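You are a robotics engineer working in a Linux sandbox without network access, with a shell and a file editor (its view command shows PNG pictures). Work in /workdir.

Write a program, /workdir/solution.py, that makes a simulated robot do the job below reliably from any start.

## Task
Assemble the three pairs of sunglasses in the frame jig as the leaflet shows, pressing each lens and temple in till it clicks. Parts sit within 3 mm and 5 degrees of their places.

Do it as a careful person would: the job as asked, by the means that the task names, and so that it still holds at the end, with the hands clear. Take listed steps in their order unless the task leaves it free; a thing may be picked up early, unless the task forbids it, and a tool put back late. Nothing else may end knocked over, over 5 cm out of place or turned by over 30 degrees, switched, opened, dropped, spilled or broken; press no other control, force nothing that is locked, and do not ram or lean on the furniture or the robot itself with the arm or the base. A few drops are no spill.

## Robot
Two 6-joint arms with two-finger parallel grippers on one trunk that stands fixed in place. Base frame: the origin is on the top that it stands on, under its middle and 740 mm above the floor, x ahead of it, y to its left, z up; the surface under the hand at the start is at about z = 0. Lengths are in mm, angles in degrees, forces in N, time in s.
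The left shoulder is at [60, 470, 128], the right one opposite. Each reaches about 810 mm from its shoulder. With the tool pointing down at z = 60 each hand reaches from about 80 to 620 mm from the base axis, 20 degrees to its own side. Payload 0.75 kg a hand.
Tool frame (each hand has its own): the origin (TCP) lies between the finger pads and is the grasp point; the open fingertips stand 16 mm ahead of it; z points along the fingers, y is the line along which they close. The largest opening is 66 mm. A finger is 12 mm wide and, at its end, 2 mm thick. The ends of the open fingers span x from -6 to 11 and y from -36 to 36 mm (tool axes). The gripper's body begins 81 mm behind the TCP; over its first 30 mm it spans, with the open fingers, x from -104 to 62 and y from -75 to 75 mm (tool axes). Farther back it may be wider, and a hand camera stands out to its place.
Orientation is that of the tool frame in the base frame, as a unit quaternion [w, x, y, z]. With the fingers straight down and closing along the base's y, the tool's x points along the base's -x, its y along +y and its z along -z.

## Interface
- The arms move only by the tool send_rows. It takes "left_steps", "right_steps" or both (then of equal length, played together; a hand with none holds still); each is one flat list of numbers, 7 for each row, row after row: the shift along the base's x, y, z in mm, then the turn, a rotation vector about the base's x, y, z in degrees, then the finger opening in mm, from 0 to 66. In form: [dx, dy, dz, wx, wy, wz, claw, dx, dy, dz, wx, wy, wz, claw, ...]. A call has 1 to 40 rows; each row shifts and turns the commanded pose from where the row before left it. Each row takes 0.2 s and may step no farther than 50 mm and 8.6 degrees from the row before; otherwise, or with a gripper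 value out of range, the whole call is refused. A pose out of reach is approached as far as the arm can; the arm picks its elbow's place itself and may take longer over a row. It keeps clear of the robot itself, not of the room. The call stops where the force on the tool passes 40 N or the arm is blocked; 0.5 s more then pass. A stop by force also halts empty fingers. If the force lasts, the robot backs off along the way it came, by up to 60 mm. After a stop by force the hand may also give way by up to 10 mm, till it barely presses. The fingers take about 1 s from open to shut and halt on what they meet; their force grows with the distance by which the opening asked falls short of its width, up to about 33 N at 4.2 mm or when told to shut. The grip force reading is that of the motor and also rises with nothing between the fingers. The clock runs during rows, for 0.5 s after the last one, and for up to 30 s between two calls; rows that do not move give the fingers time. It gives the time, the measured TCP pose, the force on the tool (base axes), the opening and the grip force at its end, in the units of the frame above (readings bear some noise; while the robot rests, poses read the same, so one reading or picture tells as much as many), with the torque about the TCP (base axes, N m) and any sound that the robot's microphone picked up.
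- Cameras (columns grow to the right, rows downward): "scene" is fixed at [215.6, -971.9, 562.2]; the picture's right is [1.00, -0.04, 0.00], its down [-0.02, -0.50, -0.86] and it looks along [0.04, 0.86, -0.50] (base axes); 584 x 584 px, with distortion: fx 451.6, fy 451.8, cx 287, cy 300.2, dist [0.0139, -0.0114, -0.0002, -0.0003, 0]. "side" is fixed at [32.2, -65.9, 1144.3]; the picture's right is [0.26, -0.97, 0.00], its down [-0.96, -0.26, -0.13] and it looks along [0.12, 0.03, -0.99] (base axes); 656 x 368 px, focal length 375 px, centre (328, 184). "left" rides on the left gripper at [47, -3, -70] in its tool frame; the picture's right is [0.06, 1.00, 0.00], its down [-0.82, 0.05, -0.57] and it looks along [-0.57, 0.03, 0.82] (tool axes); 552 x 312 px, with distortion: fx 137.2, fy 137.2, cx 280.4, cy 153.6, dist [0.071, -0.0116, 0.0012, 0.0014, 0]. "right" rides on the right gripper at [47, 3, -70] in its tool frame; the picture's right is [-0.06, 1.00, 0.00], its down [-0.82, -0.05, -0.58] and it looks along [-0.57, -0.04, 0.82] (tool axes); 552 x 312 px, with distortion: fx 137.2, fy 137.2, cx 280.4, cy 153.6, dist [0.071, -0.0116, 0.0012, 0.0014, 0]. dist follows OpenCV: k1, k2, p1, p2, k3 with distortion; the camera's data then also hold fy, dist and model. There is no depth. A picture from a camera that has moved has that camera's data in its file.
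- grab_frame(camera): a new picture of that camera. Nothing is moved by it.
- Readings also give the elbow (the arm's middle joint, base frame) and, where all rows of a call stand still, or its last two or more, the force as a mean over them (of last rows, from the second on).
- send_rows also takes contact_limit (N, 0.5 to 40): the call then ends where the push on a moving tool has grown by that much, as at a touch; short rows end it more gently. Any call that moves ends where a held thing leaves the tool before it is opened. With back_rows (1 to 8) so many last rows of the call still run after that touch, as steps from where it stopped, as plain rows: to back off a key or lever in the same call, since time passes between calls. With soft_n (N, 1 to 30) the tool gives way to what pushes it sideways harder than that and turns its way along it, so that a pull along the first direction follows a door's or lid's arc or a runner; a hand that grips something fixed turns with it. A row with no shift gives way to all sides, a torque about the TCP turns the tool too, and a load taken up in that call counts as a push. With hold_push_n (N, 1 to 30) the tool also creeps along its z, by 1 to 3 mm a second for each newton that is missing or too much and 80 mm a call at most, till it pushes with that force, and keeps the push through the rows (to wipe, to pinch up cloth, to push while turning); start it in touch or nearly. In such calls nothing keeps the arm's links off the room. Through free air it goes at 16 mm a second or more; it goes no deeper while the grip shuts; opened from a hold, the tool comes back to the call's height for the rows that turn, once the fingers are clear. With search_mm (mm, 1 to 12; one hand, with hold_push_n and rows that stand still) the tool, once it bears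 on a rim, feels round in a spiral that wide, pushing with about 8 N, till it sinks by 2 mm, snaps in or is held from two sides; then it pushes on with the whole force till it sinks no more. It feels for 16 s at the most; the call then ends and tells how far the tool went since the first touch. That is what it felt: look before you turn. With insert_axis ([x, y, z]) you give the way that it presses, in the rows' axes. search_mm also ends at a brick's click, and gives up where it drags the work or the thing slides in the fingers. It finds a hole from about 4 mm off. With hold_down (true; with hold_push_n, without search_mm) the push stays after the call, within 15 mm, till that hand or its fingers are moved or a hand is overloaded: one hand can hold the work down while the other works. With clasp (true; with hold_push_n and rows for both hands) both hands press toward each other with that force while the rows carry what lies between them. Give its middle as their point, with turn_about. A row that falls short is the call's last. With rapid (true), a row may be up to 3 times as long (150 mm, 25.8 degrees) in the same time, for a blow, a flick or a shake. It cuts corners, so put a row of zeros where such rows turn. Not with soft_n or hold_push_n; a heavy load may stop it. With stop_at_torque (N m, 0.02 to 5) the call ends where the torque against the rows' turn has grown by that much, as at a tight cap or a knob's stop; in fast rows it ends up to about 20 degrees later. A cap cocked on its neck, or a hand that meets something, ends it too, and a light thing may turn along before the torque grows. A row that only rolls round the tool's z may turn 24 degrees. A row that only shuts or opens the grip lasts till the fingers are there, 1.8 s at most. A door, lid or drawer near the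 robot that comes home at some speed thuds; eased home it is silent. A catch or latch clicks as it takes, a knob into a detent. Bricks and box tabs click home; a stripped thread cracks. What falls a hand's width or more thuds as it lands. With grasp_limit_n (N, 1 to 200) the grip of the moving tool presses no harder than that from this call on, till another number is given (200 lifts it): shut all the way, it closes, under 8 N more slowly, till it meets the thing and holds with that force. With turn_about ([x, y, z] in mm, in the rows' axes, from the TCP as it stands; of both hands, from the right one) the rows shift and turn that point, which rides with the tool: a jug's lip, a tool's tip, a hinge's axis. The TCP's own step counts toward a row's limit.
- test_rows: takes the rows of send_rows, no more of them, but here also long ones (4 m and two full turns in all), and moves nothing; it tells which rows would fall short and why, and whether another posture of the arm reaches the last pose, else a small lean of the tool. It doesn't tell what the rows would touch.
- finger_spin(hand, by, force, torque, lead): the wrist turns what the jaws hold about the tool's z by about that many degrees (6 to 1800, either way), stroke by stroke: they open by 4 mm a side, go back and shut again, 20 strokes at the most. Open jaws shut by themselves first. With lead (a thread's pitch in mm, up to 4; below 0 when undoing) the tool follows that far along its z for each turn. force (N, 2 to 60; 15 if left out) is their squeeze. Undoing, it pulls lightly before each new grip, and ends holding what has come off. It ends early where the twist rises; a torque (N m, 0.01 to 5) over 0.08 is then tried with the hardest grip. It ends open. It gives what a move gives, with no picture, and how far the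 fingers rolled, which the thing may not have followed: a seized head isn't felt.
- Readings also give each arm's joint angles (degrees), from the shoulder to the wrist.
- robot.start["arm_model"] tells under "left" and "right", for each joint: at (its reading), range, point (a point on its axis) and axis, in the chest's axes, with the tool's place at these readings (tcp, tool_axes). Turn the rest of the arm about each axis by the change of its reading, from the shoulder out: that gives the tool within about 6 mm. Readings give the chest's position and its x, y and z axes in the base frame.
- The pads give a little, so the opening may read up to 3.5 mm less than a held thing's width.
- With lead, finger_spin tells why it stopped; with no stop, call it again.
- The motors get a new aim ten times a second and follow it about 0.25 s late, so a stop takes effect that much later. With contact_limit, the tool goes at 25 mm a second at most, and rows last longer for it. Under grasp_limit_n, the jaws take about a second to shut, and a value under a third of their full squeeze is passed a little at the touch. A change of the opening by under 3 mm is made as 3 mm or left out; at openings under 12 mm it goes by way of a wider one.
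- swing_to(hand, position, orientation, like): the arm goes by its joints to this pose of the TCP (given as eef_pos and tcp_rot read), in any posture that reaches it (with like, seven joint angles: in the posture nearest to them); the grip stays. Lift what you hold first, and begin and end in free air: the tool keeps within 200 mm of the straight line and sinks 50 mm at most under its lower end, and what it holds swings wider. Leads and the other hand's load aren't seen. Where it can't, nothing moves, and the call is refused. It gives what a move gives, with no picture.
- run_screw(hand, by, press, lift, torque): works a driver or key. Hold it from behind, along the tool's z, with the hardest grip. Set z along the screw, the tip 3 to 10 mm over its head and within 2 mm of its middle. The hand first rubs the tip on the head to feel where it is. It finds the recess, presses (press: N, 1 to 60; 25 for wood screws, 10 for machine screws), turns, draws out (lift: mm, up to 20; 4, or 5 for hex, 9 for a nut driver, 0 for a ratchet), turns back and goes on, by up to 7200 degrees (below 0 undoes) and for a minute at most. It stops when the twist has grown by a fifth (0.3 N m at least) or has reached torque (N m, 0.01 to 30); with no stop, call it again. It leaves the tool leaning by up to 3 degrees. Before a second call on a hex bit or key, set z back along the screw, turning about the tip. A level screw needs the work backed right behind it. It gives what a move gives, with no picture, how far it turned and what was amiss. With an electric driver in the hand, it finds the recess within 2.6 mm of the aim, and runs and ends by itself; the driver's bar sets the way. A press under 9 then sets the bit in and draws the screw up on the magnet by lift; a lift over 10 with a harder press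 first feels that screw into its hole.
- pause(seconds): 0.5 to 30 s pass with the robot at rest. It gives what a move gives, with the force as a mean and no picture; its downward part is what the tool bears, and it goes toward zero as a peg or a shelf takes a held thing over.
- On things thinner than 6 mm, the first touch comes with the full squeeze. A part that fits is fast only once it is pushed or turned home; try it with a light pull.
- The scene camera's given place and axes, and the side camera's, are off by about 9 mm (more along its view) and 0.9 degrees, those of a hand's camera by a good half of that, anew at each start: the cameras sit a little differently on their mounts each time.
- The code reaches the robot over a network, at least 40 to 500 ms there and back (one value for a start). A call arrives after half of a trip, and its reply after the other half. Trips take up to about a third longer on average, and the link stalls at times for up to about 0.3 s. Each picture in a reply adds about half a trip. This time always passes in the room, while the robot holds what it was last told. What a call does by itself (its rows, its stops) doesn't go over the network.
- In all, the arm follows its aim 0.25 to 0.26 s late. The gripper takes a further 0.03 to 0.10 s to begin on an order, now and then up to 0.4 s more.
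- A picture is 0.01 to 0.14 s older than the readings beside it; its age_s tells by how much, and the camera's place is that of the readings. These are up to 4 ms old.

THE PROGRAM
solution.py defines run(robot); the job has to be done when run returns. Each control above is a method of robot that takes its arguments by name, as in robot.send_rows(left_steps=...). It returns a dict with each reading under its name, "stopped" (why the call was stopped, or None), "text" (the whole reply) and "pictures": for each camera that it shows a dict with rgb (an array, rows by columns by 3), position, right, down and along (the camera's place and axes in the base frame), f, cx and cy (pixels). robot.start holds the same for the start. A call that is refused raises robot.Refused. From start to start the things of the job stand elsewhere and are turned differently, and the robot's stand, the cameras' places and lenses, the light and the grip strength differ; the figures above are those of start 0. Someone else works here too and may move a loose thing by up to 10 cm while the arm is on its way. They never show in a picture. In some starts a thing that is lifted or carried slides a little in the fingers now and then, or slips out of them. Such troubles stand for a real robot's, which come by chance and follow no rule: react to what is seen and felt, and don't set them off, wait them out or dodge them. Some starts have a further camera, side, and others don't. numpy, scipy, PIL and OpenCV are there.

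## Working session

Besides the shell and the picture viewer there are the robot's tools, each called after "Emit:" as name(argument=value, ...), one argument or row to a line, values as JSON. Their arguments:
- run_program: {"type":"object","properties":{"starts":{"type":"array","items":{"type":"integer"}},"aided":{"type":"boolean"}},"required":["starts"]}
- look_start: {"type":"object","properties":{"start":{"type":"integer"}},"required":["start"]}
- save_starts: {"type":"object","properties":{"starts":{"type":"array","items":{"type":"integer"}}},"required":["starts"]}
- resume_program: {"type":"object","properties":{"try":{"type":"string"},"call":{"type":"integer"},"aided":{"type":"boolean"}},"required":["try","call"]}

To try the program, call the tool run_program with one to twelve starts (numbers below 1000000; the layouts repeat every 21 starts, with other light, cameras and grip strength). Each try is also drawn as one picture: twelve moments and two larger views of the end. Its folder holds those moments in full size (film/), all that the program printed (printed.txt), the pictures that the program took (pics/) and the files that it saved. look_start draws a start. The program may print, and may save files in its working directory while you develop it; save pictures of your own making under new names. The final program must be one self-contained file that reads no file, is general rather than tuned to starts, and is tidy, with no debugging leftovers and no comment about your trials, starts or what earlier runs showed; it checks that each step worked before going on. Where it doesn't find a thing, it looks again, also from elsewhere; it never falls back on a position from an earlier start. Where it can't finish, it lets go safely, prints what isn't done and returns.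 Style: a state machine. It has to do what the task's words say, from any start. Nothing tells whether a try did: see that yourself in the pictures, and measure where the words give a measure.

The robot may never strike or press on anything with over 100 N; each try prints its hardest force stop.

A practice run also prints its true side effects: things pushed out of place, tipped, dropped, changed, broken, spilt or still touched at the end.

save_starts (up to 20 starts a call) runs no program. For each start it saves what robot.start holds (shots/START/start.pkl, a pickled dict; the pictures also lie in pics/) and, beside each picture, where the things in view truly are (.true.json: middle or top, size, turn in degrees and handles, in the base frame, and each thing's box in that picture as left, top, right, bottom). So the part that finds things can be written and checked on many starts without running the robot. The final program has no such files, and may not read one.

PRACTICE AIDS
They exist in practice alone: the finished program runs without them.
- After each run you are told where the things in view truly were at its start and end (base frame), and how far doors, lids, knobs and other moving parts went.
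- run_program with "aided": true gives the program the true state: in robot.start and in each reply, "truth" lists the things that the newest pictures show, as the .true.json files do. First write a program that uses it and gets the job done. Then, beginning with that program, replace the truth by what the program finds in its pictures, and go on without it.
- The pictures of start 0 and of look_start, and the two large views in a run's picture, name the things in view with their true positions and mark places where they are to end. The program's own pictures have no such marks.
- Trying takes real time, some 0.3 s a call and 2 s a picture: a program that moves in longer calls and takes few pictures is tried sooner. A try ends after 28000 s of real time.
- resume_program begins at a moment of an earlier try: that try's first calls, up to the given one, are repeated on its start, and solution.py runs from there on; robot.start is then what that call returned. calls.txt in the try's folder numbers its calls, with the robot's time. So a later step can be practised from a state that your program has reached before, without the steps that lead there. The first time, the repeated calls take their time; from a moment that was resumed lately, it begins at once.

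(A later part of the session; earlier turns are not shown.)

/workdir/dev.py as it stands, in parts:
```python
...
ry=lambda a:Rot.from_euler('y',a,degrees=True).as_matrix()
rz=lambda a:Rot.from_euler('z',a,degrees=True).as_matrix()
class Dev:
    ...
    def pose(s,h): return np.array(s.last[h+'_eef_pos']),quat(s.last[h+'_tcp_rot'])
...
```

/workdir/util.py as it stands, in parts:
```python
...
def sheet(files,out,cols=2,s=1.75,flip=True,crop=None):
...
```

View /workdir/v/a.png

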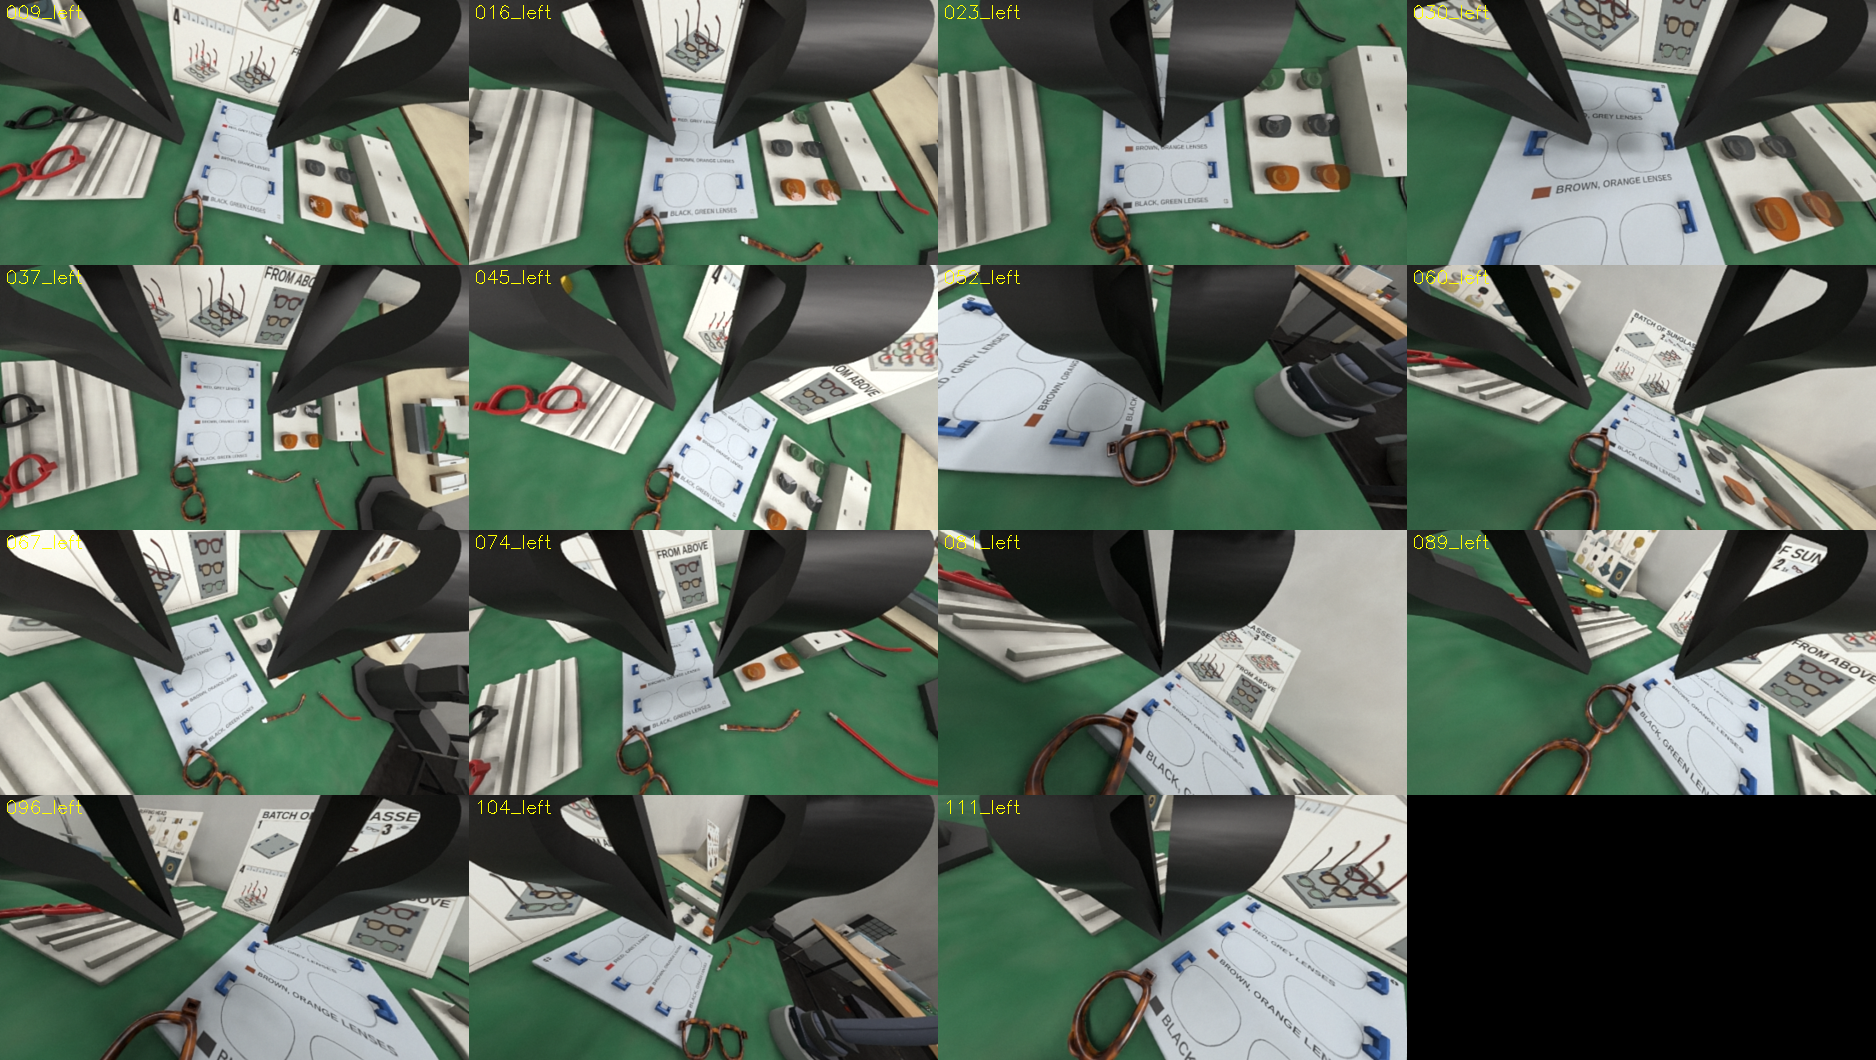

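```bash
cd /workdir; cat > geo.py << 'EOF'
import numpy as np, cv2, pickle
from scipy.spatial.transform import Rotation as Rot
def quat(q): return Rot.from_quat([q[1],q[2],q[3],q[0]]).as_matrix()
def ax(i,a):
    c,s=np.cos(np.radians(a)),np.sin(np.radians(a)); R=np.eye(3); j,k=(i+1)%3,(i+2)%3
    R[j,j]=R[k,k]=c; R[j,k]=-s; R[k,j]=s; return R
rx=lambda a:ax(0,a); ry=lambda a:ax(1,a); rz=lambda a:ax(2,a)
DOWN=np.diag([-1.,1,-1])
def T_(R=np.eye(3),p=(0,0,0)):
    T=np.eye(4); T[:3,:3]=R; T[:3,3]=p; return T
def inv(T): return T_(T[:3,:3].T,-T[:3,:3].T@T[:3,3])
def app(T,P): return np.asarray(P,float)@T[:3,:3].T+T[:3,3]
def ex(v): return T_(cv2.Rodrigues(np.radians(np.asarray(v[3:6],float)))[0],v[:3])
def lg(T): return np.r_[T[:3,3],np.degrees(Rot.from_matrix(T[:3,:3]).as_rotvec())]
SIGN={'left':np.array([-1,1,1,-1,1,-1.]),'right':np.ones(6)}
BASE={'left':np.array([60,470,128.]),'right':np.array([60,-470,128.])}
F=ry(-90)@DOWN
def joints(r,h): return np.array(r[h+'_joint angles'])[[0,1,3,4,5,6]]*SIGN[h]
def fk(h,q,L=200.):
    R=rz(q[0])@ry(q[1]); p=BASE[h]+R@[60,0,300]
    R=R@ry(q[2]-90); p=p+R@[300,0,0]
    R=R@rx(q[3])@ry(q[4])@rx(q[5]); p=p+R@[L,0,0]
    return T_(R@F,p)
def ik(h,T,L=200.):
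    w=T[:3,3]-T[:3,2]*L-BASE[h]
    q1=np.degrees(np.arctan2(w[1],w[0])); r=np.hypot(w[0],w[1]); d=np.hypot(r,w[2]); a=np.hypot(60,300)
    if d>=a+300: return None
    A=np.degrees(np.arccos((a*a+d*d-300**2)/(2*a*d))); B=np.degrees(np.arccos((a*a+300**2-d*d)/(2*a*300)))
    off=np.degrees(np.arctan2(60,300))
    q2=np.degrees(np.arctan2(r,w[2]))-A-off; q3=180-B+off
    M=(rz(q1)@ry(q2+q3-90)).T@T[:3,:3]@F.T
    q5=np.degrees(np.arccos(np.clip(M[0,0],-1,1))); q4=np.degrees(np.arctan2(M[1,0],-M[2,0])); q6=np.degrees(np.arctan2(M[0,1],M[0,2]))
    return np.array([q1,q2,q3,q4,q5,q6])
def readT(r,h): return T_(quat(r[h+'_tcp_rot']),r[h+'_eef_pos'])
def camT(p):
    R=np.array([p['right'],p['down'],p['along']]).T; u,_,v=np.linalg.svd(R)
    return T_(u@v,p['position'])
def pix(p,C):
    z=np.maximum(C[...,2],1e-3); x=C[...,0]/z; y=C[...,1]/z
    if 'dist' in p:
        k1,k2,p1,p2,k3=p['dist']; r2=np.minimum(x*x+y*y,5.5); f=1+k1*r2+k2*r2**2+k3*r2**3
        x,y=x*f+2*p1*x*y+p2*(r2+2*x*x), y*f+p1*(r2+2*y*y)+2*p2*x*y
    return np.stack([p['f']*x+p['cx'],p.get('fy',p['f'])*y+p['cy']],-1)
def proj(p,T,P): return pix(p,app(inv(T),P))
def rays(p,uv):
    uv=np.asarray(uv,float); t=(uv-[p['cx'],p['cy']])/[p['f'],p.get('fy',p['f'])]; x=t.copy()
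    for _ in range(30):
        C=np.concatenate([x,np.ones_like(x[...,:1])],-1)
        x=x+(uv-pix(p,C))/p['f']*0.8
    return np.concatenate([x,np.ones_like(x[...,:1])],-1)
def onplane(p,T,uv,z):
    d=rays(p,uv)@T[:3,:3].T
    return T[:3,3]+d*((z-T[2,3])/d[...,2:])
def rect(p,T,x0,x1,y0,y1,z,res,im=None):
    X,Y=np.meshgrid(np.arange(x1,x0-1e-6,-res),np.arange(y1,y0-1e-6,-res),indexing='ij')
    uv=proj(p,T,np.stack([X,Y,np.full(X.shape,z,float)],-1)).astype(np.float32)
    return cv2.remap(p['rgb'] if im is None else im,uv[...,0],uv[...,1],cv2.INTER_CUBIC)
def load(run): return pickle.load(open(f'/workdir/runs/{run}/log.pkl','rb'))
EOF
python3 -c "
from geo import *
from util import sheet
L=load('005_start5')
np.set_printoptions(precision=2,suppress=True,linewidth=200)
P=[e for e in L if e['kind']=='pic' and e['cam'] in('left','right')]
E=[]
for e in P:
    h=e['cam']; q=joints(e['r'],h); T=readT(e['r'],h)
    E.append(np.r_[lg(inv(T)@fk(h,q)),lg(inv(T)@camT(e['pic']))])
E=np.array(E); print(E[:45].mean(0),E[:45].std(0));print(E[45:].mean(0),E[45:].std(0))
for e in P[:12]+P[45:57]:
    h=e['cam']; q=joints(e['r'],h); qc=ik(h,T_(e['cmd'][h][1],e['cmd'][h][0]))
    print(h,q,q-qc,e['r'][h+'_eef_pos']-e['cmd'][h][0],e['r'][h+'_force'])
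sheet([rect(e['pic'],camT(e['pic']),200,500,-150,150,12,0.8)[...,::-1] for e in P[:8]+P[45:52]],'v/a.png',cols=5,s=1,flip=False)
"
```

```text
[ -0.04  -0.14   0.59  -0.01   0.05   0.05  46.76  -3.07 -69.87 -28.03 -26.47  83.6 ] [0.31 0.34 0.29 0.05 0.06 0.07 0.28 0.44 0.26 0.06 0.06 0.06]
[ -0.19   0.27   0.3    0.     0.05  -0.04  47.32   3.55 -69.81 -26.8  -28.53  90.18] [0.25 0.26 0.27 0.05 0.05 0.06 0.34 0.23 0.31 0.05 0.05 0.05]
left [-53.3  15.6  76.7 -12.4  82.3 -58.7] [-0.24 -0.86  3.85  0.21 -3.16  0.19] [ -3.1    3.05 -13.27] [-5.0, 7.5, -2.4]Traceback (most recent call last):
  File "<string>", line 14, in <module>
    print(h,q,q-qc,e['r'][h+'_eef_pos']-e['cmd'][h][0],e['r'][h+'_force'])
              ~^~~
TypeError: unsupported operand type(s) for -: 'float' and 'NoneType'
```

View /workdir/v/a.png

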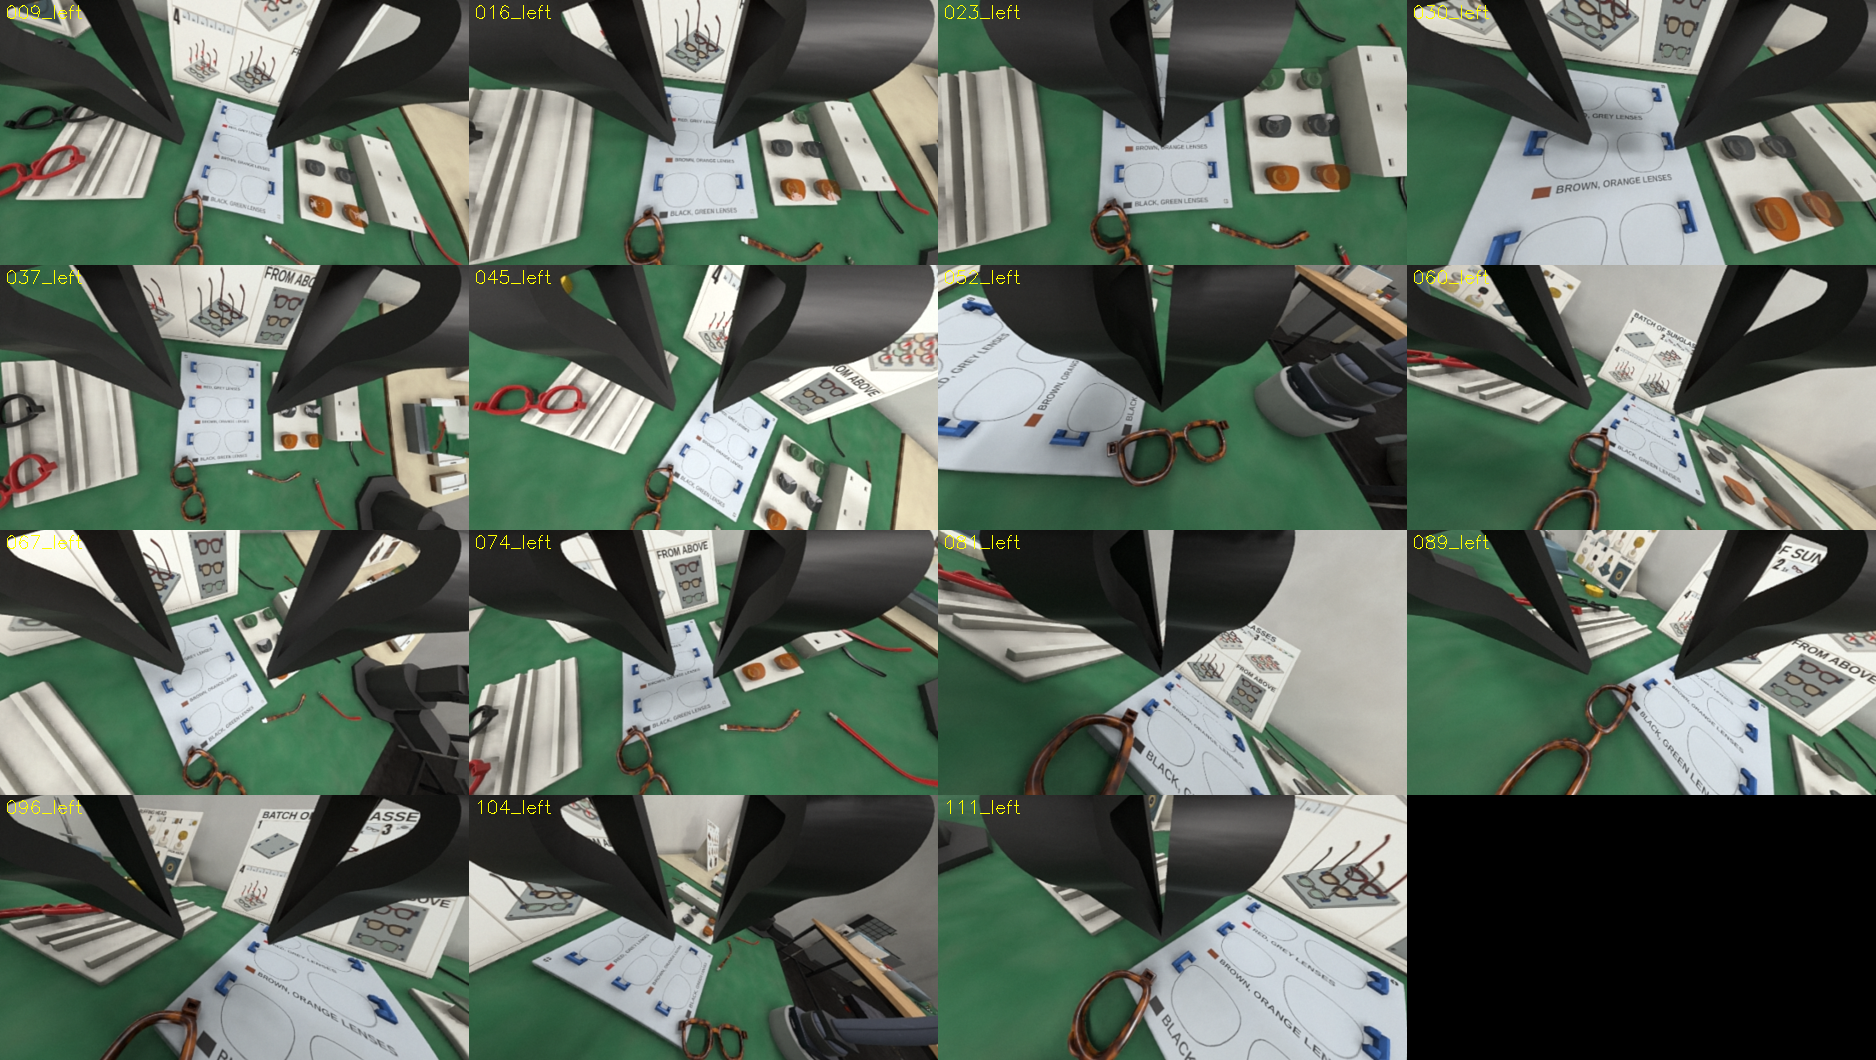

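```bash
cd /workdir; python3 -c "
from geo import *
from util import sheet
L=load('005_start5')
np.set_printoptions(precision=2,suppress=True,linewidth=200)
P=[e for e in L if e['kind']=='pic' and e['cam'] in('left','right')]
for e in P[:16]+P[45:61]:
    h=e['cam']; q=joints(e['r'],h); qc=ik(h,T_(e['cmd'][h][1],e['cmd'][h][0]))
    if qc is not None: print(h,q,q-qc,e['r'][h+'_eef_pos']-e['cmd'][h][0],e['r'][h+'_force'])
sheet([rect(e['pic'],camT(e['pic']),200,500,-150,150,12,0.8)[...,::-1] for e in P[:5]+P[45:50]],'v/a.png',cols=5,s=1,flip=False)
"
```

```text
left [-53.3  15.6  76.7 -12.4  82.3 -58.7] [-0.24 -0.86  3.85  0.21 -3.16  0.19] [ -3.1    3.05 -13.27] [-5.0, 7.5, -2.4]
left [-61.4  35.7  54.3   1.5  95.9 -75.5] [-1.34 -2.44  8.49  0.97 -5.73 -1.28] [-11.71   2.68 -20.99] [6.5, -12.5, 1.6]
left [-50.8  28.9  64.6 -16.6  87.8 -44.2] [-1.02 -2.71  8.06  0.28 -5.68 -0.38] [-12.44   2.99 -17.83] [9.1, -11.7, 2.7]
left [-46.6  24.2  82.8 -23.9  65.5 -41.5] [  0.6  -23.48  46.89  -9.28 -30.19  15.68] [-58.29  36.68 -18.79] [9.5, -10.7, -0.7]
left [-51.7  20.7  77.9 -20.2  71.1 -37.5] [  0.52 -26.16  50.74  -9.01 -31.16  14.16] [-56.85  36.38 -18.03] [7.9, -9.9, 2.0]
left [-36.5   8.9  89.4 -26.8  78.2 -58. ] [ -0.68 -29.36  49.3   -1.16 -28.95  -2.78] [-76.9   42.25 -13.19] [9.1, -6.7, 1.8]
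right [ 57.7  -3.3 108.4  -5.7  70.5  60.9] [ -4.19 -46.77  69.52  -6.79 -30.82   1.72] [ -47.09 -189.77    9.72] [5.4, 7.5, 3.2]
right [ 26.1   5.4 103.5  20.3  78.8  28.8] [-15.54 -38.19  57.52  -4.93 -21.62 -16.58] [ -46.59 -190.97    9.28] [9.0, 4.6, 1.1]
right [ 50.  -13.1 106.1   1.2  81.5  37.2] [ -8.94 -45.48  59.48  -3.11 -23.77  -4.99] [ -45.82 -188.71   11.74] [5.4, 6.2, 1.7]
right [ 17.7   7.9 108.2  37.6  70.5 -86.4] [-23.42 -24.29  39.52  14.98   0.66 -28.07] [ -47.44 -190.01   11.21] [5.2, 2.1, 1.8]
right [ 50.5 -10.  127.  -10.4  51.1  57.2] [ -7.88 -40.04  53.82  -6.62 -23.87   1.05] [ -50.6  -193.12   14.98] [-3.8, -6.4, -2.7]
```

View /workdir/v/a.png

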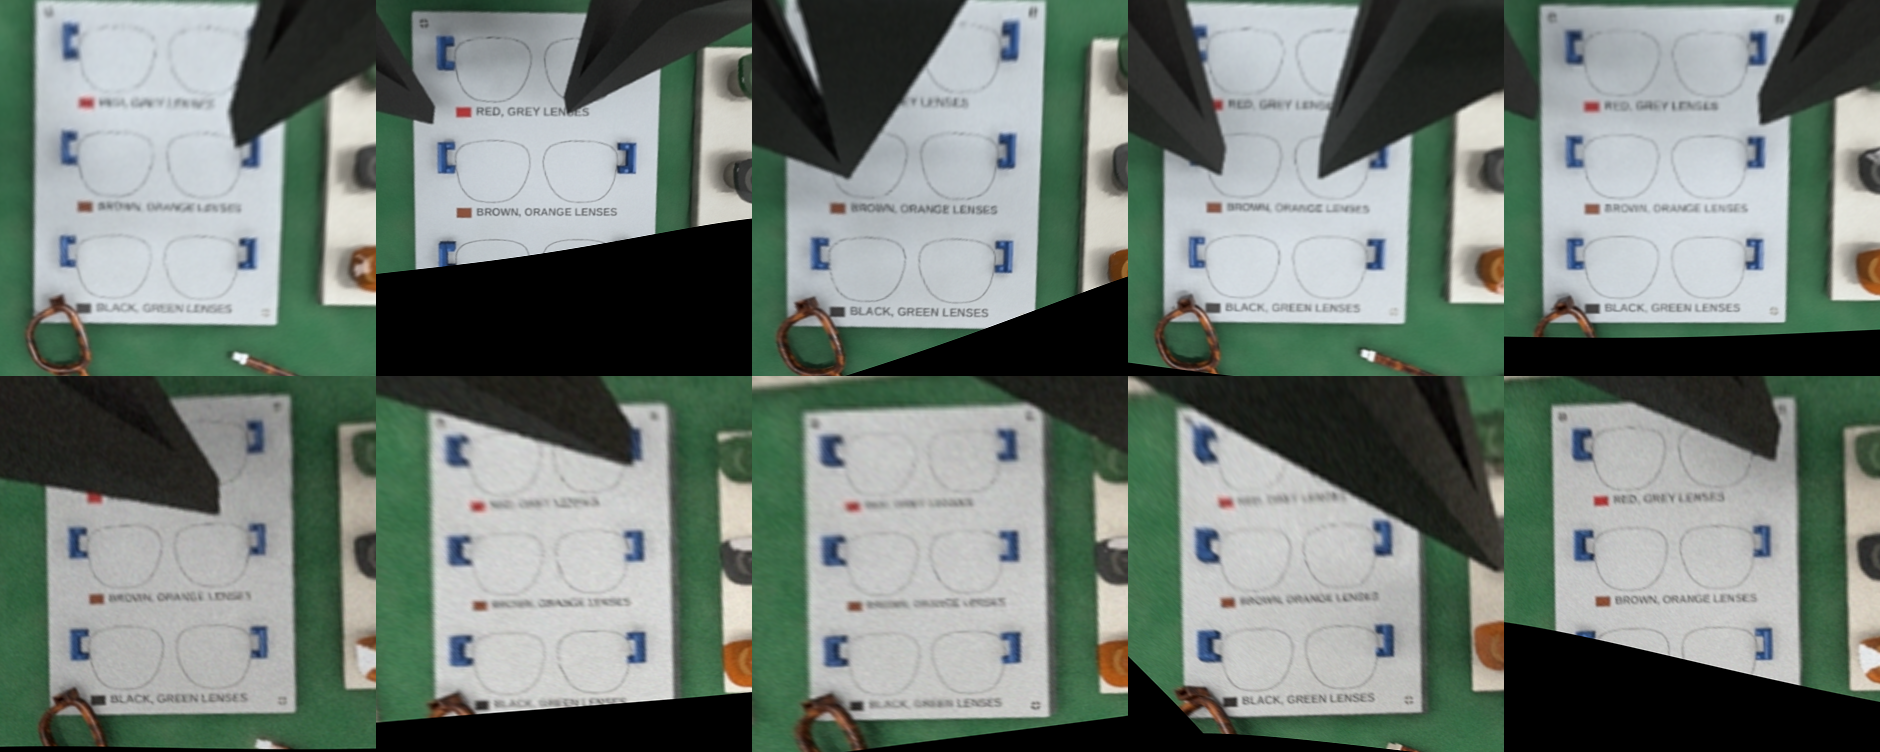

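```bash
cd /workdir; cat > jigmap.py << 'EOF'
from geo import *
np.set_printoptions(precision=2,suppress=True,linewidth=200)
RES=0.25; X0,X1,Y0,Y1=-135,135,-110,110
def feat(p,T,res,sig):
    im=rect(p,T,X0,X1,Y0,Y1,0,res).astype(np.float32)
    X,Y=np.meshgrid(np.arange(X1,X0-1e-6,-res),np.arange(Y1,Y0-1e-6,-res),indexing='ij')
    P=np.stack([X,Y,0*X],-1); C=app(inv(T),P); uv=pix(p,C)
    g=im.mean(2)
    ok=(uv[...,0]>2)&(uv[...,0]<549)&(uv[...,1]>2)&(uv[...,1]<309)&(C[...,2]>20)
    inner=(abs(X)<120)&(abs(Y)<94)
    lev=np.percentile(g[ok&inner],85) if (ok&inner).sum()>50 else 200
    dark=cv2.morphologyEx(((g<0.45*lev)&(abs(im[...,1]-im[...,0])<18)).astype(np.uint8),cv2.MORPH_OPEN,np.ones((int(10/res),)*2))
    blue=(im[...,2]>im[...,0]*1.35+5).astype(np.uint8)
    bad=cv2.dilate(dark|blue,np.ones((int(5/res)|1,)*2))>0
    ok&=~bad
    k=cv2.getStructuringElement(cv2.MORPH_RECT,(int(13/res)|1,)*2)
    bg=cv2.GaussianBlur(cv2.morphologyEx(cv2.GaussianBlur(g,(0,0),1.2/res),cv2.MORPH_CLOSE,k),(0,0),1/res)
    f=np.where(inner,g/np.maximum(bg,1),1)
    # mm per pixel
    du=np.gradient(uv,axis=0)/res; dv=np.gradient(uv,axis=1)/res
    area=abs(du[...,0]*dv[...,1]-du[...,1]*dv[...,0])
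    return f.astype(np.float32),ok&inner,P,area,im
def align(p,T,tm,tw,sigs=(4,2.5,1.5,1,0.6),H=False):
    for sig in sigs:
        res=1.0 if sig>1.2 else 0.5
        st=int(res/RES)
        t=cv2.GaussianBlur(tm,(0,0),sig/RES)[::st,::st]; w0=tw[::st,::st]
        gx=-np.gradient(t,axis=0)/res; gy=-np.gradient(t,axis=1)/res
        for it in range(4):
            f,ok,P,area,_=feat(p,T,res,sig)
            f=cv2.GaussianBlur(np.where(ok,f,1).astype(np.float32),(0,0),sig/res)
            ok=(cv2.erode((ok&w0).astype(np.uint8),np.ones((int(2*sig/res)|1,)*2))>0)
            if ok.sum()<200: return T,9,None
            Q=P[ok]; d=Q-T[:3,3]; d=d/d[:,2:]
            # move camera by v (world frame): plane point seen by a pixel moves by u
            g3=np.stack([gx[ok],gy[ok],-(gx[ok]*d[:,0]+gy[ok]*d[:,1])],1)
            J=np.c_[g3,np.radians(np.cross(Q,g3)),t[ok]-1,np.ones(len(Q))]
            r=f[ok]-t[ok]; w=np.minimum(area[ok],3)/(1+(r/0.06)**2)
            A=J.T@(J*w[:,None]); x=np.linalg.solve(A+1e-4*np.eye(8),J.T@(w*r))
            T=ex(x[:6])@T
    c=np.corrcoef(f[ok],t[ok])[0,1]
    return T,c,A[:6,:6]
def coarse(p,T,tm):
    t=cv2.GaussianBlur(tm,(0,0),2/RES)[::4,::4]-1
    best=(-9,None)
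    for a in np.arange(-6,7,2.):
        T2=ex([0,0,0,0,0,a])@T
        f,ok,P,area,_=feat(p,T2,1.0,2)
        f=cv2.GaussianBlur(np.where(ok,np.maximum(f,0.6),1).astype(np.float32),(0,0),2)-1
        m=cv2.matchTemplate(cv2.copyMakeBorder(t,25,25,25,25,cv2.BORDER_CONSTANT),f,cv2.TM_CCOEFF)
        i,j=np.unravel_index(m.argmax(),m.shape)
        if m.max()>best[0]: best=(m.max(),ex([25-i,25-j,0,0,0,0])@T2)
    return best[1]
if __name__=='__main__':
    L=load('005_start5'); P=[e for e in L if e['kind']=='pic' and e['cam'] in('left','right')]
    p=P[4]['pic']; T=camT(p)
    c=np.array([[1541,5],[1791,6],[1786,322],[1538,321]],float)-[1504,0]
    W=np.c_[500-c[:,1]*.8,150-c[:,0]*.8,np.full(4,12)]
    r=rays(p,proj(p,T,W))[:,:2]
    M=np.array([[126,100,0],[126,-100,0],[-126,-100,0],[-126,100,0.]])
    _,rv,tv=cv2.solvePnP(M,np.ascontiguousarray(r),np.eye(3),None,flags=cv2.SOLVEPNP_IPPE)
    T0=inv(T_(cv2.Rodrigues(rv)[0],tv.ravel())); print(lg(T@inv(T0)),proj(p,T0,M)-proj(p,T,W))
    tm,tw,_,_,_=feat(p,T0,RES,1); tm=np.where(tw,tm,1).astype(np.float32)
    tw[int((135+90)/RES):,:int((110-52)/RES)]=False; tm[~tw]=1
    for run in ('005_start5','005_start20'):
        L=load(run); P=[e for e in L if e['kind']=='pic' and e['cam'] in('left','right')]
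        out=[]
        for i,e in enumerate(P):
            T=T_(p=[-352,-10,-12])@camT(e['pic'])
            T,c,A=align(e['pic'],coarse(e['pic'],T,tm),tm,tw)
            out.append((T,c,A)); print(i,round(c,2),end='; ',flush=True)
        pickle.dump(out,open(f'al_{run}.pkl','wb'))
EOF
time python3 jigmap.py
```

```text
[365.7   25.07  11.59  -3.93  -3.03  -0.74] [[ 1.71 -1.33]
 [-1.12  1.71]
 [ 1.29 -4.29]
 [-2.56  3.71]]
0 0.93; 1 0.93; 2 0.93; 3 0.95; 4 1.0; 5 0.95; 6 0.98; 7 0.96; 8 0.94; 9 0.94; 10 0.93; 11 0.91; 12 0.95; 13 0.9; 14 0.96; 15 0.89; 16 0.94; 17 0.95; 18 0.93; 19 0.85; 20 0.9; 21 0.84; 22 0.9; 23 0.92; 24 0.96; 25 0.91; 26 0.28; 27 0.91; 28 0.87; 29 0.93; 30 0.89; 31 0.89; 32 0.23; 33 0.88; 34 0.88; 35 0.92; 36 0.9; 37 0.76; 38 0.83; 39 0.92; 40 0.91; 41 0.94; 42 0.93; 43 0.88; 44 0.47; 45 0.91; 46 0.88; 47 0.89; 48 0.9; 49 0.94; 50 0.93; 51 0.9; 52 0.92; 53 0.93; 54 0.94; 55 0.88; 56 0.92; 57 0.92; 58 0.89; 59 0.38; 60 0.91; 61 0.63; 62 0.84; 63 0.89; 64 0.92; 65 0.92; 66 0.78; 67 0.74; 68 0.84; 69 0.06; 70 0.8; 71 0.39; 72 0.46; 73 0.8; 74 0.81; 75 0.47; 76 0.15; 77 0.77; 78 0.11; 79 0.08; 80 0.82; 81 0.89; 82 0.92; 83 0.91; 84 0.83; 85 0.9; 86 0.05; 87 0.62; 88 0.91; 89 0.64; 0 0.85; 1 0.92; 2 0.82; 3 0.85; 4 0.88; 5 0.86; 6 0.83; 7 0.93; 8 0.84; 9 0.92; 10 0.85; 11 0.76; 12 0.85; 13 0.8; 14 0.86; 15 0.8; 16 0.84; 17 0.87; 18 0.89; 19 0.71; 20 0.8; 21 0.64; 22 0.81; 23 0.89; 24 0.86; 25 0.81; 26 0.78; 27 0.78; 28 0.83; 29 0.93; 30 0.74; 31 0.8; 32 0.66; 33 0.72; 34 0.69; 35 0.85; 36 0.85; 37 0.72; 38 0.75; 39 0.88; 40 0.84; 41 0.89; 42 0.53; 43 0.87; 44 0.8; 45 0.8; 46 0.81; 47 0.81; 48 0.8; 49 0.94; 50 0.81; 51 0.91; 52 0.81; 53 0.94; 54 0.95; 55 0.77; 56 0.84; 57 0.82; 58 0.9; 59 0.25; 60 0.91; 61 0.58; 62 0.85; 63 0.72; 64 0.92; 65 0.94; 66 0.56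; 67 0.67; 68 0.68; 69 0.9; 70 0.66; 71 0.93; 72 0.56; 73 0.81; 74 0.58; 75 0.9; 76 0.89; 77 0.81; 78 0.63; 79 0.1; 80 0.51; 81 0.79; 82 0.68; 83 0.68; 84 0.7; 85 0.69; 86 0.44; 87 0.62; 88 0.74; 89 0.51; 
real	2m0.395s
user	3m9.054s
sys	0m1.833s
```

```bash
cd /workdir; cat > jigmap2.py << 'EOF'
import os; os.environ['OMP_NUM_THREADS']='1'; os.environ['OPENBLAS_NUM_THREADS']='1'
from jigmap import *
from multiprocessing import Pool
cv2.setNumThreads(1)
D=[]
for run in ('005_start5','005_start20'):
    L=load(run); P=[e for e in L if e['kind']=='pic' and e['cam'] in('left','right')]
    for e,(T,c,A) in zip(P,pickle.load(open(f'al_{run}.pkl','rb'))): D.append(dict(run=run,e=e,T=T,c=c,A=A))
def acc(a):
    i,T=a; p=D[i]['e']['pic']
    f,ok,P,area,im=feat(p,T,RES,1)
    w=np.where(ok,np.minimum(area,3)**2,0).astype(np.float32)
    return f*w,w,im*w[...,None]
def step(a):
    i,T,tm,tw,sig=a; p=D[i]['e']['pic']
    T,c,A=align(p,T,tm,tw,sigs=(sig,))
    if A is None: return T,0,None,None,None
    res=0.5; t=cv2.GaussianBlur(tm,(0,0),sig/RES)[::2,::2]
    gx=-np.gradient(t,axis=0)/res; gy=-np.gradient(t,axis=1)/res
    f,ok,P,area,_=feat(p,T,res,sig)
    f=cv2.GaussianBlur(np.where(ok,f,1).astype(np.float32),(0,0),sig/res)
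    ok=(cv2.erode((ok&tw[::2,::2]).astype(np.uint8),np.ones((5,5)))>0)
    Q=P[ok]; d=Q-T[:3,3]; d=d/d[:,2:]; a_,b_=gx[ok],gy[ok]
    g3=np.stack([a_,b_,-(a_*d[:,0]+b_*d[:,1])],1); x,y=Q[:,0]/100,Q[:,1]/100
    J=np.c_[g3,np.radians(np.cross(Q,g3)),t[ok]-1,np.ones(len(Q)),a_*x,a_*y,(a_*x+b_*y)*x,(a_*x+b_*y)*y]
    r=f[ok]-t[ok]; w=np.minimum(area[ok],3)/(1+(r/0.06)**2)
    H=J.T@(J*w[:,None]); g=J.T@(w*r); Hi=np.linalg.inv(H[:8,:8]+1e-6*np.eye(8))
    return T,c,A,H[8:,8:]-H[8:,:8]@Hi@H[:8,8:],g[8:]-H[8:,:8]@Hi@g[:8]
if __name__=='__main__':
    pool=Pool(2)
    for it,sig in enumerate((1.2,1.0,1.0,0.7,0.7,0.6)):
        G=[i for i,d in enumerate(D) if 0.8<d['c']<2]
        S=0;W=0;I=0
        for a,b,c in pool.imap(acc,[(i,D[i]['T']) for i in G]): S=S+a;W=W+b;I=I+c
        tm=np.where(W>1,S/np.maximum(W,1e-3),1).astype(np.float32); tw=W>1
        tw[int((135+85)/RES):,:int((110-52)/RES)]=False; tm[~tw]=1
        if it==5: break
        R=pool.map(step,[(i,D[i]['T'],tm,tw,sig) for i in G[::2]])
        x=np.linalg.solve(sum(r[3] for r in R if r[1]>0.8),sum(r[4] for r in R if r[1]>0.8)); print('warp',x,len(G),flush=True)
        X,Y=np.meshgrid(np.arange(X1,X0-1e-6,-RES),np.arange(Y1,Y0-1e-6,-RES),indexing='ij')
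        u,v=X/100,Y/100; s=x[2]*u+x[3]*v
        Xn=X+x[0]*u+x[1]*v+s*u; Yn=Y+s*v
        tm=cv2.remap(tm,((Y1-Yn)/RES).astype(np.float32),((X1-Xn)/RES).astype(np.float32),cv2.INTER_LINEAR,borderValue=1)
        R=pool.map(step,[(i,D[i]['T'],tm,tw,sig if D[i]['c']>0.8 else 2.0) for i in range(len(D))])
        for d,r in zip(D,R): d['T'],d['c'],d['A']=r[:3]
    cv2.imwrite('v/jig.png',np.clip(tm*230,0,255).astype(np.uint8))
    pickle.dump((tm,tw,[{k:v for k,v in d.items() if k!='e'} for d in D]),open('jigmap.pkl','wb'))
    print(np.round([d['c'] for d in D],2))
EOF
time python3 jigmap2.py
```

```text
warp [-0.13  0.26 -0.33  1.34] 121
warp [-0.03  0.23 -0.07  0.29] 151
warp [0.01 0.09 0.03 0.09] 149
warp [-0.01  0.04  0.    0.03] 153
warp [0.01 0.02 0.02 0.02] 144
[0.93 0.98 0.95 0.94 0.95 0.96 0.95 0.94 0.96 0.98 0.94 0.91 0.93 0.93 0.96 0.92 0.95 0.94 0.94 0.89 0.92 0.88 0.93 0.95 0.94 0.95 0.39 0.91 0.9  0.95 0.91 0.92 0.45 0.91 0.89 0.95 0.94 0.85 0.86
 0.94 0.94 0.96 0.96 0.91 0.77 0.93 0.9  0.91 0.93 0.97 0.94 0.94 0.91 0.97 0.97 0.88 0.94 0.92 0.91 0.56 0.93 0.77 0.84 0.89 0.95 0.95 0.89 0.87 0.88 0.01 0.81 0.47 0.56 0.81 0.83 0.59 0.17 0.9
 0.18 0.08 0.85 0.89 0.91 0.91 0.85 0.91 0.01 0.79 0.94 0.78 0.92 0.98 0.92 0.92 0.92 0.94 0.91 0.95 0.93 0.97 0.93 0.86 0.9  0.89 0.93 0.9  0.93 0.92 0.96 0.82 0.88 0.79 0.92 0.94 0.92 0.91 0.82
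 0.88 0.9  0.96 0.84 0.91 0.74 0.83 0.8  0.94 0.91 0.82 0.84 0.91 0.93 0.96 0.7  0.94 0.87 0.87 0.88 0.89 0.88 0.96 0.89 0.95 0.89 0.98 0.98 0.85 0.91 0.89 0.91 0.27 0.93 0.76 0.86 0.82 0.95 0.98
 0.88 0.85 0.88 0.95 0.82 0.96 0.76 0.82 0.6  0.95 0.98 0.83 0.7  0.15 0.65 0.84 0.81 0.82 0.8  0.89 0.37 0.82 0.85 0.69]
real	4m27.018s
user	7m42.369s
sys	0m46.728s
```

View /workdir/v/jig.png

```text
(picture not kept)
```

```bash
cd /workdir
cat > kin1.py << 'EOF'
from geo import *
from scipy.optimize import least_squares
np.set_printoptions(precision=2,suppress=True,linewidth=200)
tm,tw,D=pickle.load(open('jigmap.pkl','rb'))
k=0
for run in ('005_start5','005_start20'):
    L=load(run); P=[e for e in L if e['kind']=='pic' and e['cam'] in('left','right')]
    for e in P: D[k]['e']=e; k+=1
def frames(h,q):
    out=[]; p=BASE[h].copy(); R=np.eye(3); out.append((p,R[:,2]))
    R=rz(q[0]); out.append((p,R[:,1])); R=R@ry(q[1]); p=p+R@[60,0,300]; out.append((p,R[:,1]))
    R=R@ry(q[2]-90); p=p+R@[300,0,0]; out.append((p,R[:,0])); R=R@rx(q[3]); out.append((p,R[:,1]))
    R=R@ry(q[4]); out.append((p,R[:,0])); return out
def grav(h,q):
    fr=frames(h,q); T=fk(h,q)
    ms=[(1,0.8,(fr[1][0]+fr[2][0])/2),(2,0.7,(fr[2][0]+fr[3][0])/2),(5,0.9,app(T,[-8,0,-110]))]
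    return np.array([sum(m*9.81*np.cross((c-fr[j][0])/1000,[0,0,-1])@fr[j][1] for i,m,c in ms if i>=j) for j in range(6)])
if __name__=='__main__':
  for run in ('005_start5','005_start20'):
    for h in('left','right'):
        S=[d for d in D if d['run']==run and d['e']['cam']==h and 0.85<d['c']<2]
        Q=[ik(h,readT(d['e']['r'],h)) if joints(d['e']['r'],h)[4]>8 else None for d in S]
        S=[d for d,q in zip(S,Q) if q is not None]; Q=[q for q in Q if q is not None]
        G=[grav(h,q) for q in Q]
        X0=inv(readT(S[0]['e']['r'],h))@camT(S[0]['e']['pic'])
        for name,use in (('cam+jig',[0,0,0]),('+tool',[0,0,1]),('+offsets',[1,0,0]),('+sag',[1,1,0]),('all',[1,1,1])):
            def res(x,raw=False):
                J=T_(p=[352,10,12])@ex(x[:6]); out=[]
                for d,q,g in zip(S,Q,G):
                    T=fk(h,q+use[0]*x[13:19]+use[1]*x[19:25]*g)
                    if use[2]: T=T_(p=x[28:31])@T_(ex(np.r_[0,0,0,x[25:28]])[:3,:3]@T[:3,:3],T[:3,3])
                    T=T@X0@ex(x[6:12])
                    M=d['T'].copy(); M[:3,3]*=1+x[12]/100
                    out.append(lg(inv(J@M)@T))
                out=np.array(out)
                if raw: return out
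                return np.r_[(out*[1,1,1,3,3,3]).ravel(),x*0.03,x[2:5]*2]
            s=least_squares(res,np.zeros(31),loss='soft_l1')
            print(run,h,len(S),name,'rms',np.sqrt((res(s.x,True)**2).mean(0)))
            if use[0]: print('    jig',s.x[:6],'cam',s.x[6:12],'scale',s.x[12].round(2),'off',s.x[13:19],'sag',s.x[19:25],s.x[25:])
EOF
time OMP_NUM_THREADS=1 python3 kin1.py
```

```text
005_start5 left 41 cam+jig rms [1.53 1.44 1.85 0.52 0.8  0.44]
005_start5 left 41 +tool rms [1.23 1.15 1.07 0.37 0.44 0.51]
005_start5 left 41 +offsets rms [0.42 0.34 0.24 0.08 0.12 0.08]
    jig [-5.3   8.81  0.01  0.14 -0.19 -1.31] cam [-2.94 -7.66  2.88  0.1  -0.35  0.94] scale -2.0 off [-0.14  0.03 -0.14 -1.77  0.8  -1.39] sag [0. 0. 0. 0. 0. 0.] [0. 0. 0. 0. 0. 0.]
005_start5 left 41 +sag rms [0.42 0.32 0.26 0.08 0.12 0.07]
    jig [-5.45  9.06  0.    0.16 -0.17 -1.32] cam [-2.94 -7.71  2.84  0.1  -0.34  0.94] scale -2.0 off [-0.14 -0.11 -0.1  -1.78  0.81 -1.4 ] sag [-0.    0.01  0.    0.05 -0.14 -1.73] [0. 0. 0. 0. 0. 0.]
005_start5 left 41 all rms [0.37 0.32 0.25 0.08 0.12 0.08]
    jig [-2.68  4.54  0.    0.03 -0.1  -1.32] cam [-2.94 -7.66  2.79  0.07 -0.32  0.94] scale -2.0 off [-0.13 -0.06  0.03 -1.7   0.85 -1.41] sag [ 0.    0.01 -0.03  0.08 -0.14 -1.71] [-0.23  0.15 -0.03  2.68 -4.54 -0.01]
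005_start5 right 28 cam+jig rms [0.6  1.27 0.97 0.44 0.2  0.2 ]
005_start5 right 28 +tool rms [0.7  0.92 0.9  0.37 0.18 0.17]
005_start5 right 28 +offsets rms [0.35 0.49 0.61 0.1  0.1  0.08]
    jig [ 7.23 12.68 -0.03 -0.08  0.1  -0.75] cam [-1.18 -4.41  4.32  0.11 -0.1   1.09] scale -1.7 off [-0.41  0.25 -0.27  0.66 -0.86 -0.06] sag [0. 0. 0. 0. 0. 0.] [0. 0. 0. 0. 0. 0.]
005_start5 right 28 +sag rms [0.36 0.5  0.6  0.09 0.11 0.08]
    jig [ 7.23 12.68 -0.   -0.08  0.11 -0.75] cam [-1.21 -4.4   4.3   0.13 -0.14  1.08] scale -1.71 off [-0.41  0.22 -0.28  0.68 -0.9  -0.07] sag [-0.    0.    0.   -0.14  0.    0.33] [0. 0. 0. 0. 0. 0.]
005_start5 right 28 all rms [0.36 0.49 0.58 0.09 0.1  0.08]
    jig [ 3.63  6.28 -0.   -0.04  0.16 -0.74] cam [-1.22 -4.44  4.44  0.08 -0.17  1.08] scale -1.73 off [-0.44  0.23 -0.32  0.68 -0.91 -0.05] sag [-0.    0.    0.02 -0.12 -0.    0.32] [ 0.08  0.11  0.09 -3.63 -6.28  0.12]
005_start20 left 29 cam+jig rms [0.78 0.79 1.2  0.39 0.33 0.16]
005_start20 left 29 +tool rms [0.69 0.69 1.24 0.37 0.32 0.14]
005_start20 left 29 +offsets rms [0.68 0.64 1.2  0.27 0.24 0.12]
    jig [-5.65  9.45 -0.03 -0.12  0.08 -1.12] cam [ 0.63 -1.97  1.19 -0.38  0.69 -0.51] scale -1.67 off [-0.52  0.14  0.05 -0.    0.8  -0.3 ] sag [0. 0. 0. 0. 0. 0.] [0. 0. 0. 0. 0. 0.]
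005_start20 left 29 +sag rms [0.68 0.64 1.17 0.26 0.24 0.11]
    jig [-5.72  9.58  0.01 -0.07  0.07 -1.15] cam [ 0.67 -1.88  0.92 -0.34  0.74 -0.49] scale -1.62 off [-0.54  0.16  1.04  0.05  0.77 -0.29] sag [ 0.   -0.   -0.27 -0.22 -0.03  0.75] [0. 0. 0. 0. 0. 0.]
005_start20 left 29 all rms [0.67 0.62 1.18 0.26 0.23 0.12]
    jig [-2.79  4.77  0.   -0.16  0.12 -1.14] cam [ 0.65 -1.76  0.82 -0.35  0.75 -0.48] scale -1.63 off [-0.53  0.15  1.12  0.11  0.79 -0.28] sag [ 0.   -0.01 -0.29 -0.25 -0.02  1.23] [-0.1   0.13 -0.    2.8  -4.77 -0.57]
005_start20 right 26 cam+jig rms [1.23 2.37 1.76 0.4  0.59 0.64]
005_start20 right 26 +tool rms [1.12 2.14 1.75 0.4  0.49 0.55]
005_start20 right 26 +offsets rms [0.91 1.79 1.42 0.11 0.39 0.52]
    jig [ 7.3  12.64  0.04  0.05  0.23 -0.6 ] cam [ 3.55 -2.35  1.08 -0.14  1.03 -0.9 ] scale -1.98 off [ 0.23  0.2  -0.21 -0.79 -1.11  1.57] sag [0. 0. 0. 0. 0. 0.] [0. 0. 0. 0. 0. 0.]
005_start20 right 26 +sag rms [0.92 1.79 1.42 0.1  0.39 0.51]
    jig [ 7.1  12.26  0.    0.04  0.26 -0.6 ] cam [ 3.52 -2.36  1.22 -0.13  1.05 -0.89] scale -2.01 off [ 0.22  0.02 -0.42 -0.79 -1.07  1.54] sag [ 0.    0.02  0.07  0.21 -0.06 -1.37] [0. 0. 0. 0. 0. 0.]
005_start20 right 26 all rms [0.92 1.79 1.42 0.09 0.39 0.51]
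    jig [ 3.61  6.11  0.    0.1   0.26 -0.6 ] cam [ 3.53 -2.35  1.24 -0.14  1.02 -0.88] scale -2.02 off [ 0.19  0.03 -0.43 -0.78 -1.07  1.57] sag [-0.    0.02  0.07  0.19 -0.09 -1.31] [ 0.07  0.02  0.09 -3.62 -6.11 -0.36]
real	0m34.881s
user	0m34.237s
sys	0m0.249s
```

```bash
cd /workdir
cat > jig3.py << 'EOF'
from geo import *
from scipy.optimize import least_squares
from scipy.ndimage import map_coordinates
np.set_printoptions(precision=2,suppress=True,linewidth=200)
tm,tw,D=pickle.load(open('jigmap.pkl','rb'))
S=0.981
t=cv2.GaussianBlur(tm,(0,0),1.0)
cen=[(210,312),(206,594),(535,315),(532,598),(862,318),(858,601)]
pts=[]
for k,(r0,c0) in enumerate(cen):
    for a in np.radians(np.arange(0,360,3)):
        rr=np.arange(85,150,0.25); r=r0-rr*np.cos(a); c=c0-rr*np.sin(a)
        v=map_coordinates(t,[r,c],order=1); ok=map_coordinates(tw.astype(float),[r,c],order=1)
        if k>=4 or True: v=np.where((r-r0)>112,1,v)
        i=v.argmin()
        if v[i]<0.93 and ok[max(0,i-16):i+16].min()>0.99:
            w=np.maximum(0,(1-v[max(0,i-16):i+17])-0.4*(1-v[i])); R=(w*rr[max(0,i-16):i+17]).sum()/w.sum()
            pts.append((k,(135-(r0-R*np.cos(a))*.25)*S,(110-(c0-R*np.sin(a))*.25)*S))
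pts=np.array(pts); k=pts[:,0].astype(int)
N=7
def rad(c,a): return c[0]+sum(c[2*i-1]*np.cos(i*a)+c[2*i]*np.sin(i*a) for i in range(1,N+1))
def local(x):
    P=(pts[:,1:]-x[:2])@rz(x[2])[:2,:2]
    return P[:,0]-(1-k//2)*x[3], P[:,1]*(1-2*(k%2))-34.5
def res(x):
    u,v=local(x); return np.hypot(u,v)-rad(x[4:],np.arctan2(v,u))
x=np.r_[1,-4,0,80,27,np.zeros(2*N)]
s=least_squares(lambda x:np.r_[res(x),x[5]*30],x,loss='soft_l1',f_scale=0.1); x=s.x
print(x,res(x).std(),np.median(abs(res(x))))
a=np.radians(np.arange(0,360,1)); r=rad(x[4:],a); print('u',(r*np.cos(a)).min(),(r*np.cos(a)).max(),'v',34.5+(r*np.sin(a)).min(),34.5+(r*np.sin(a)).max())
G=inv(T_(rz(x[2]),[x[0],x[1],0]))
k=0
for run in ('005_start5','005_start20'):
    for e in load(run):
        if e['kind']=='pic' and e['cam'] in('left','right'):
            D[k]['e']=e; M=D[k]['T'].copy(); M[:3,3]*=S; D[k]['T']=G@M; k+=1
pickle.dump(D,open('views.pkl','wb'))
good=[d for d in D if 0.9<d['c']<2 and d['run']=='005_start5' and d['e']['cam']=='left']
ims=np.array([rect(d['e']['pic'],d['T'],-140,140,-115,115,0,0.25) for d in good if d['T'][2,3]>150][:25],float)
ims[ims.max(-1)<70]=np.nan
m=np.nan_to_num(np.nanmedian(ims,0)).astype(np.uint8)[...,::-1].copy()
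for X in range(-140,141,10): cv2.line(m,(0,(140-X)*4),(8 if X%50 else 25,(140-X)*4),(0,0,255),1)
for Y in range(-110,111,10): cv2.line(m,((115-Y)*4,0),((115-Y)*4,8 if Y%50 else 25),(0,0,255),1)
cv2.imwrite('v/a.png',m)
EOF
python3 jig3.py
```

```text
[ 2.21 -3.59  0.57 79.92 27.67  0.    0.72 -2.32 -0.37 -1.57  0.01 -0.89  0.01  0.47 -0.12  0.28  0.08  0.1  -0.  ] 0.09921531785010096 0.05457703537729941
u -25.756636632325183 23.733485898684428 v 5.359468881125061 64.71522918367887
```

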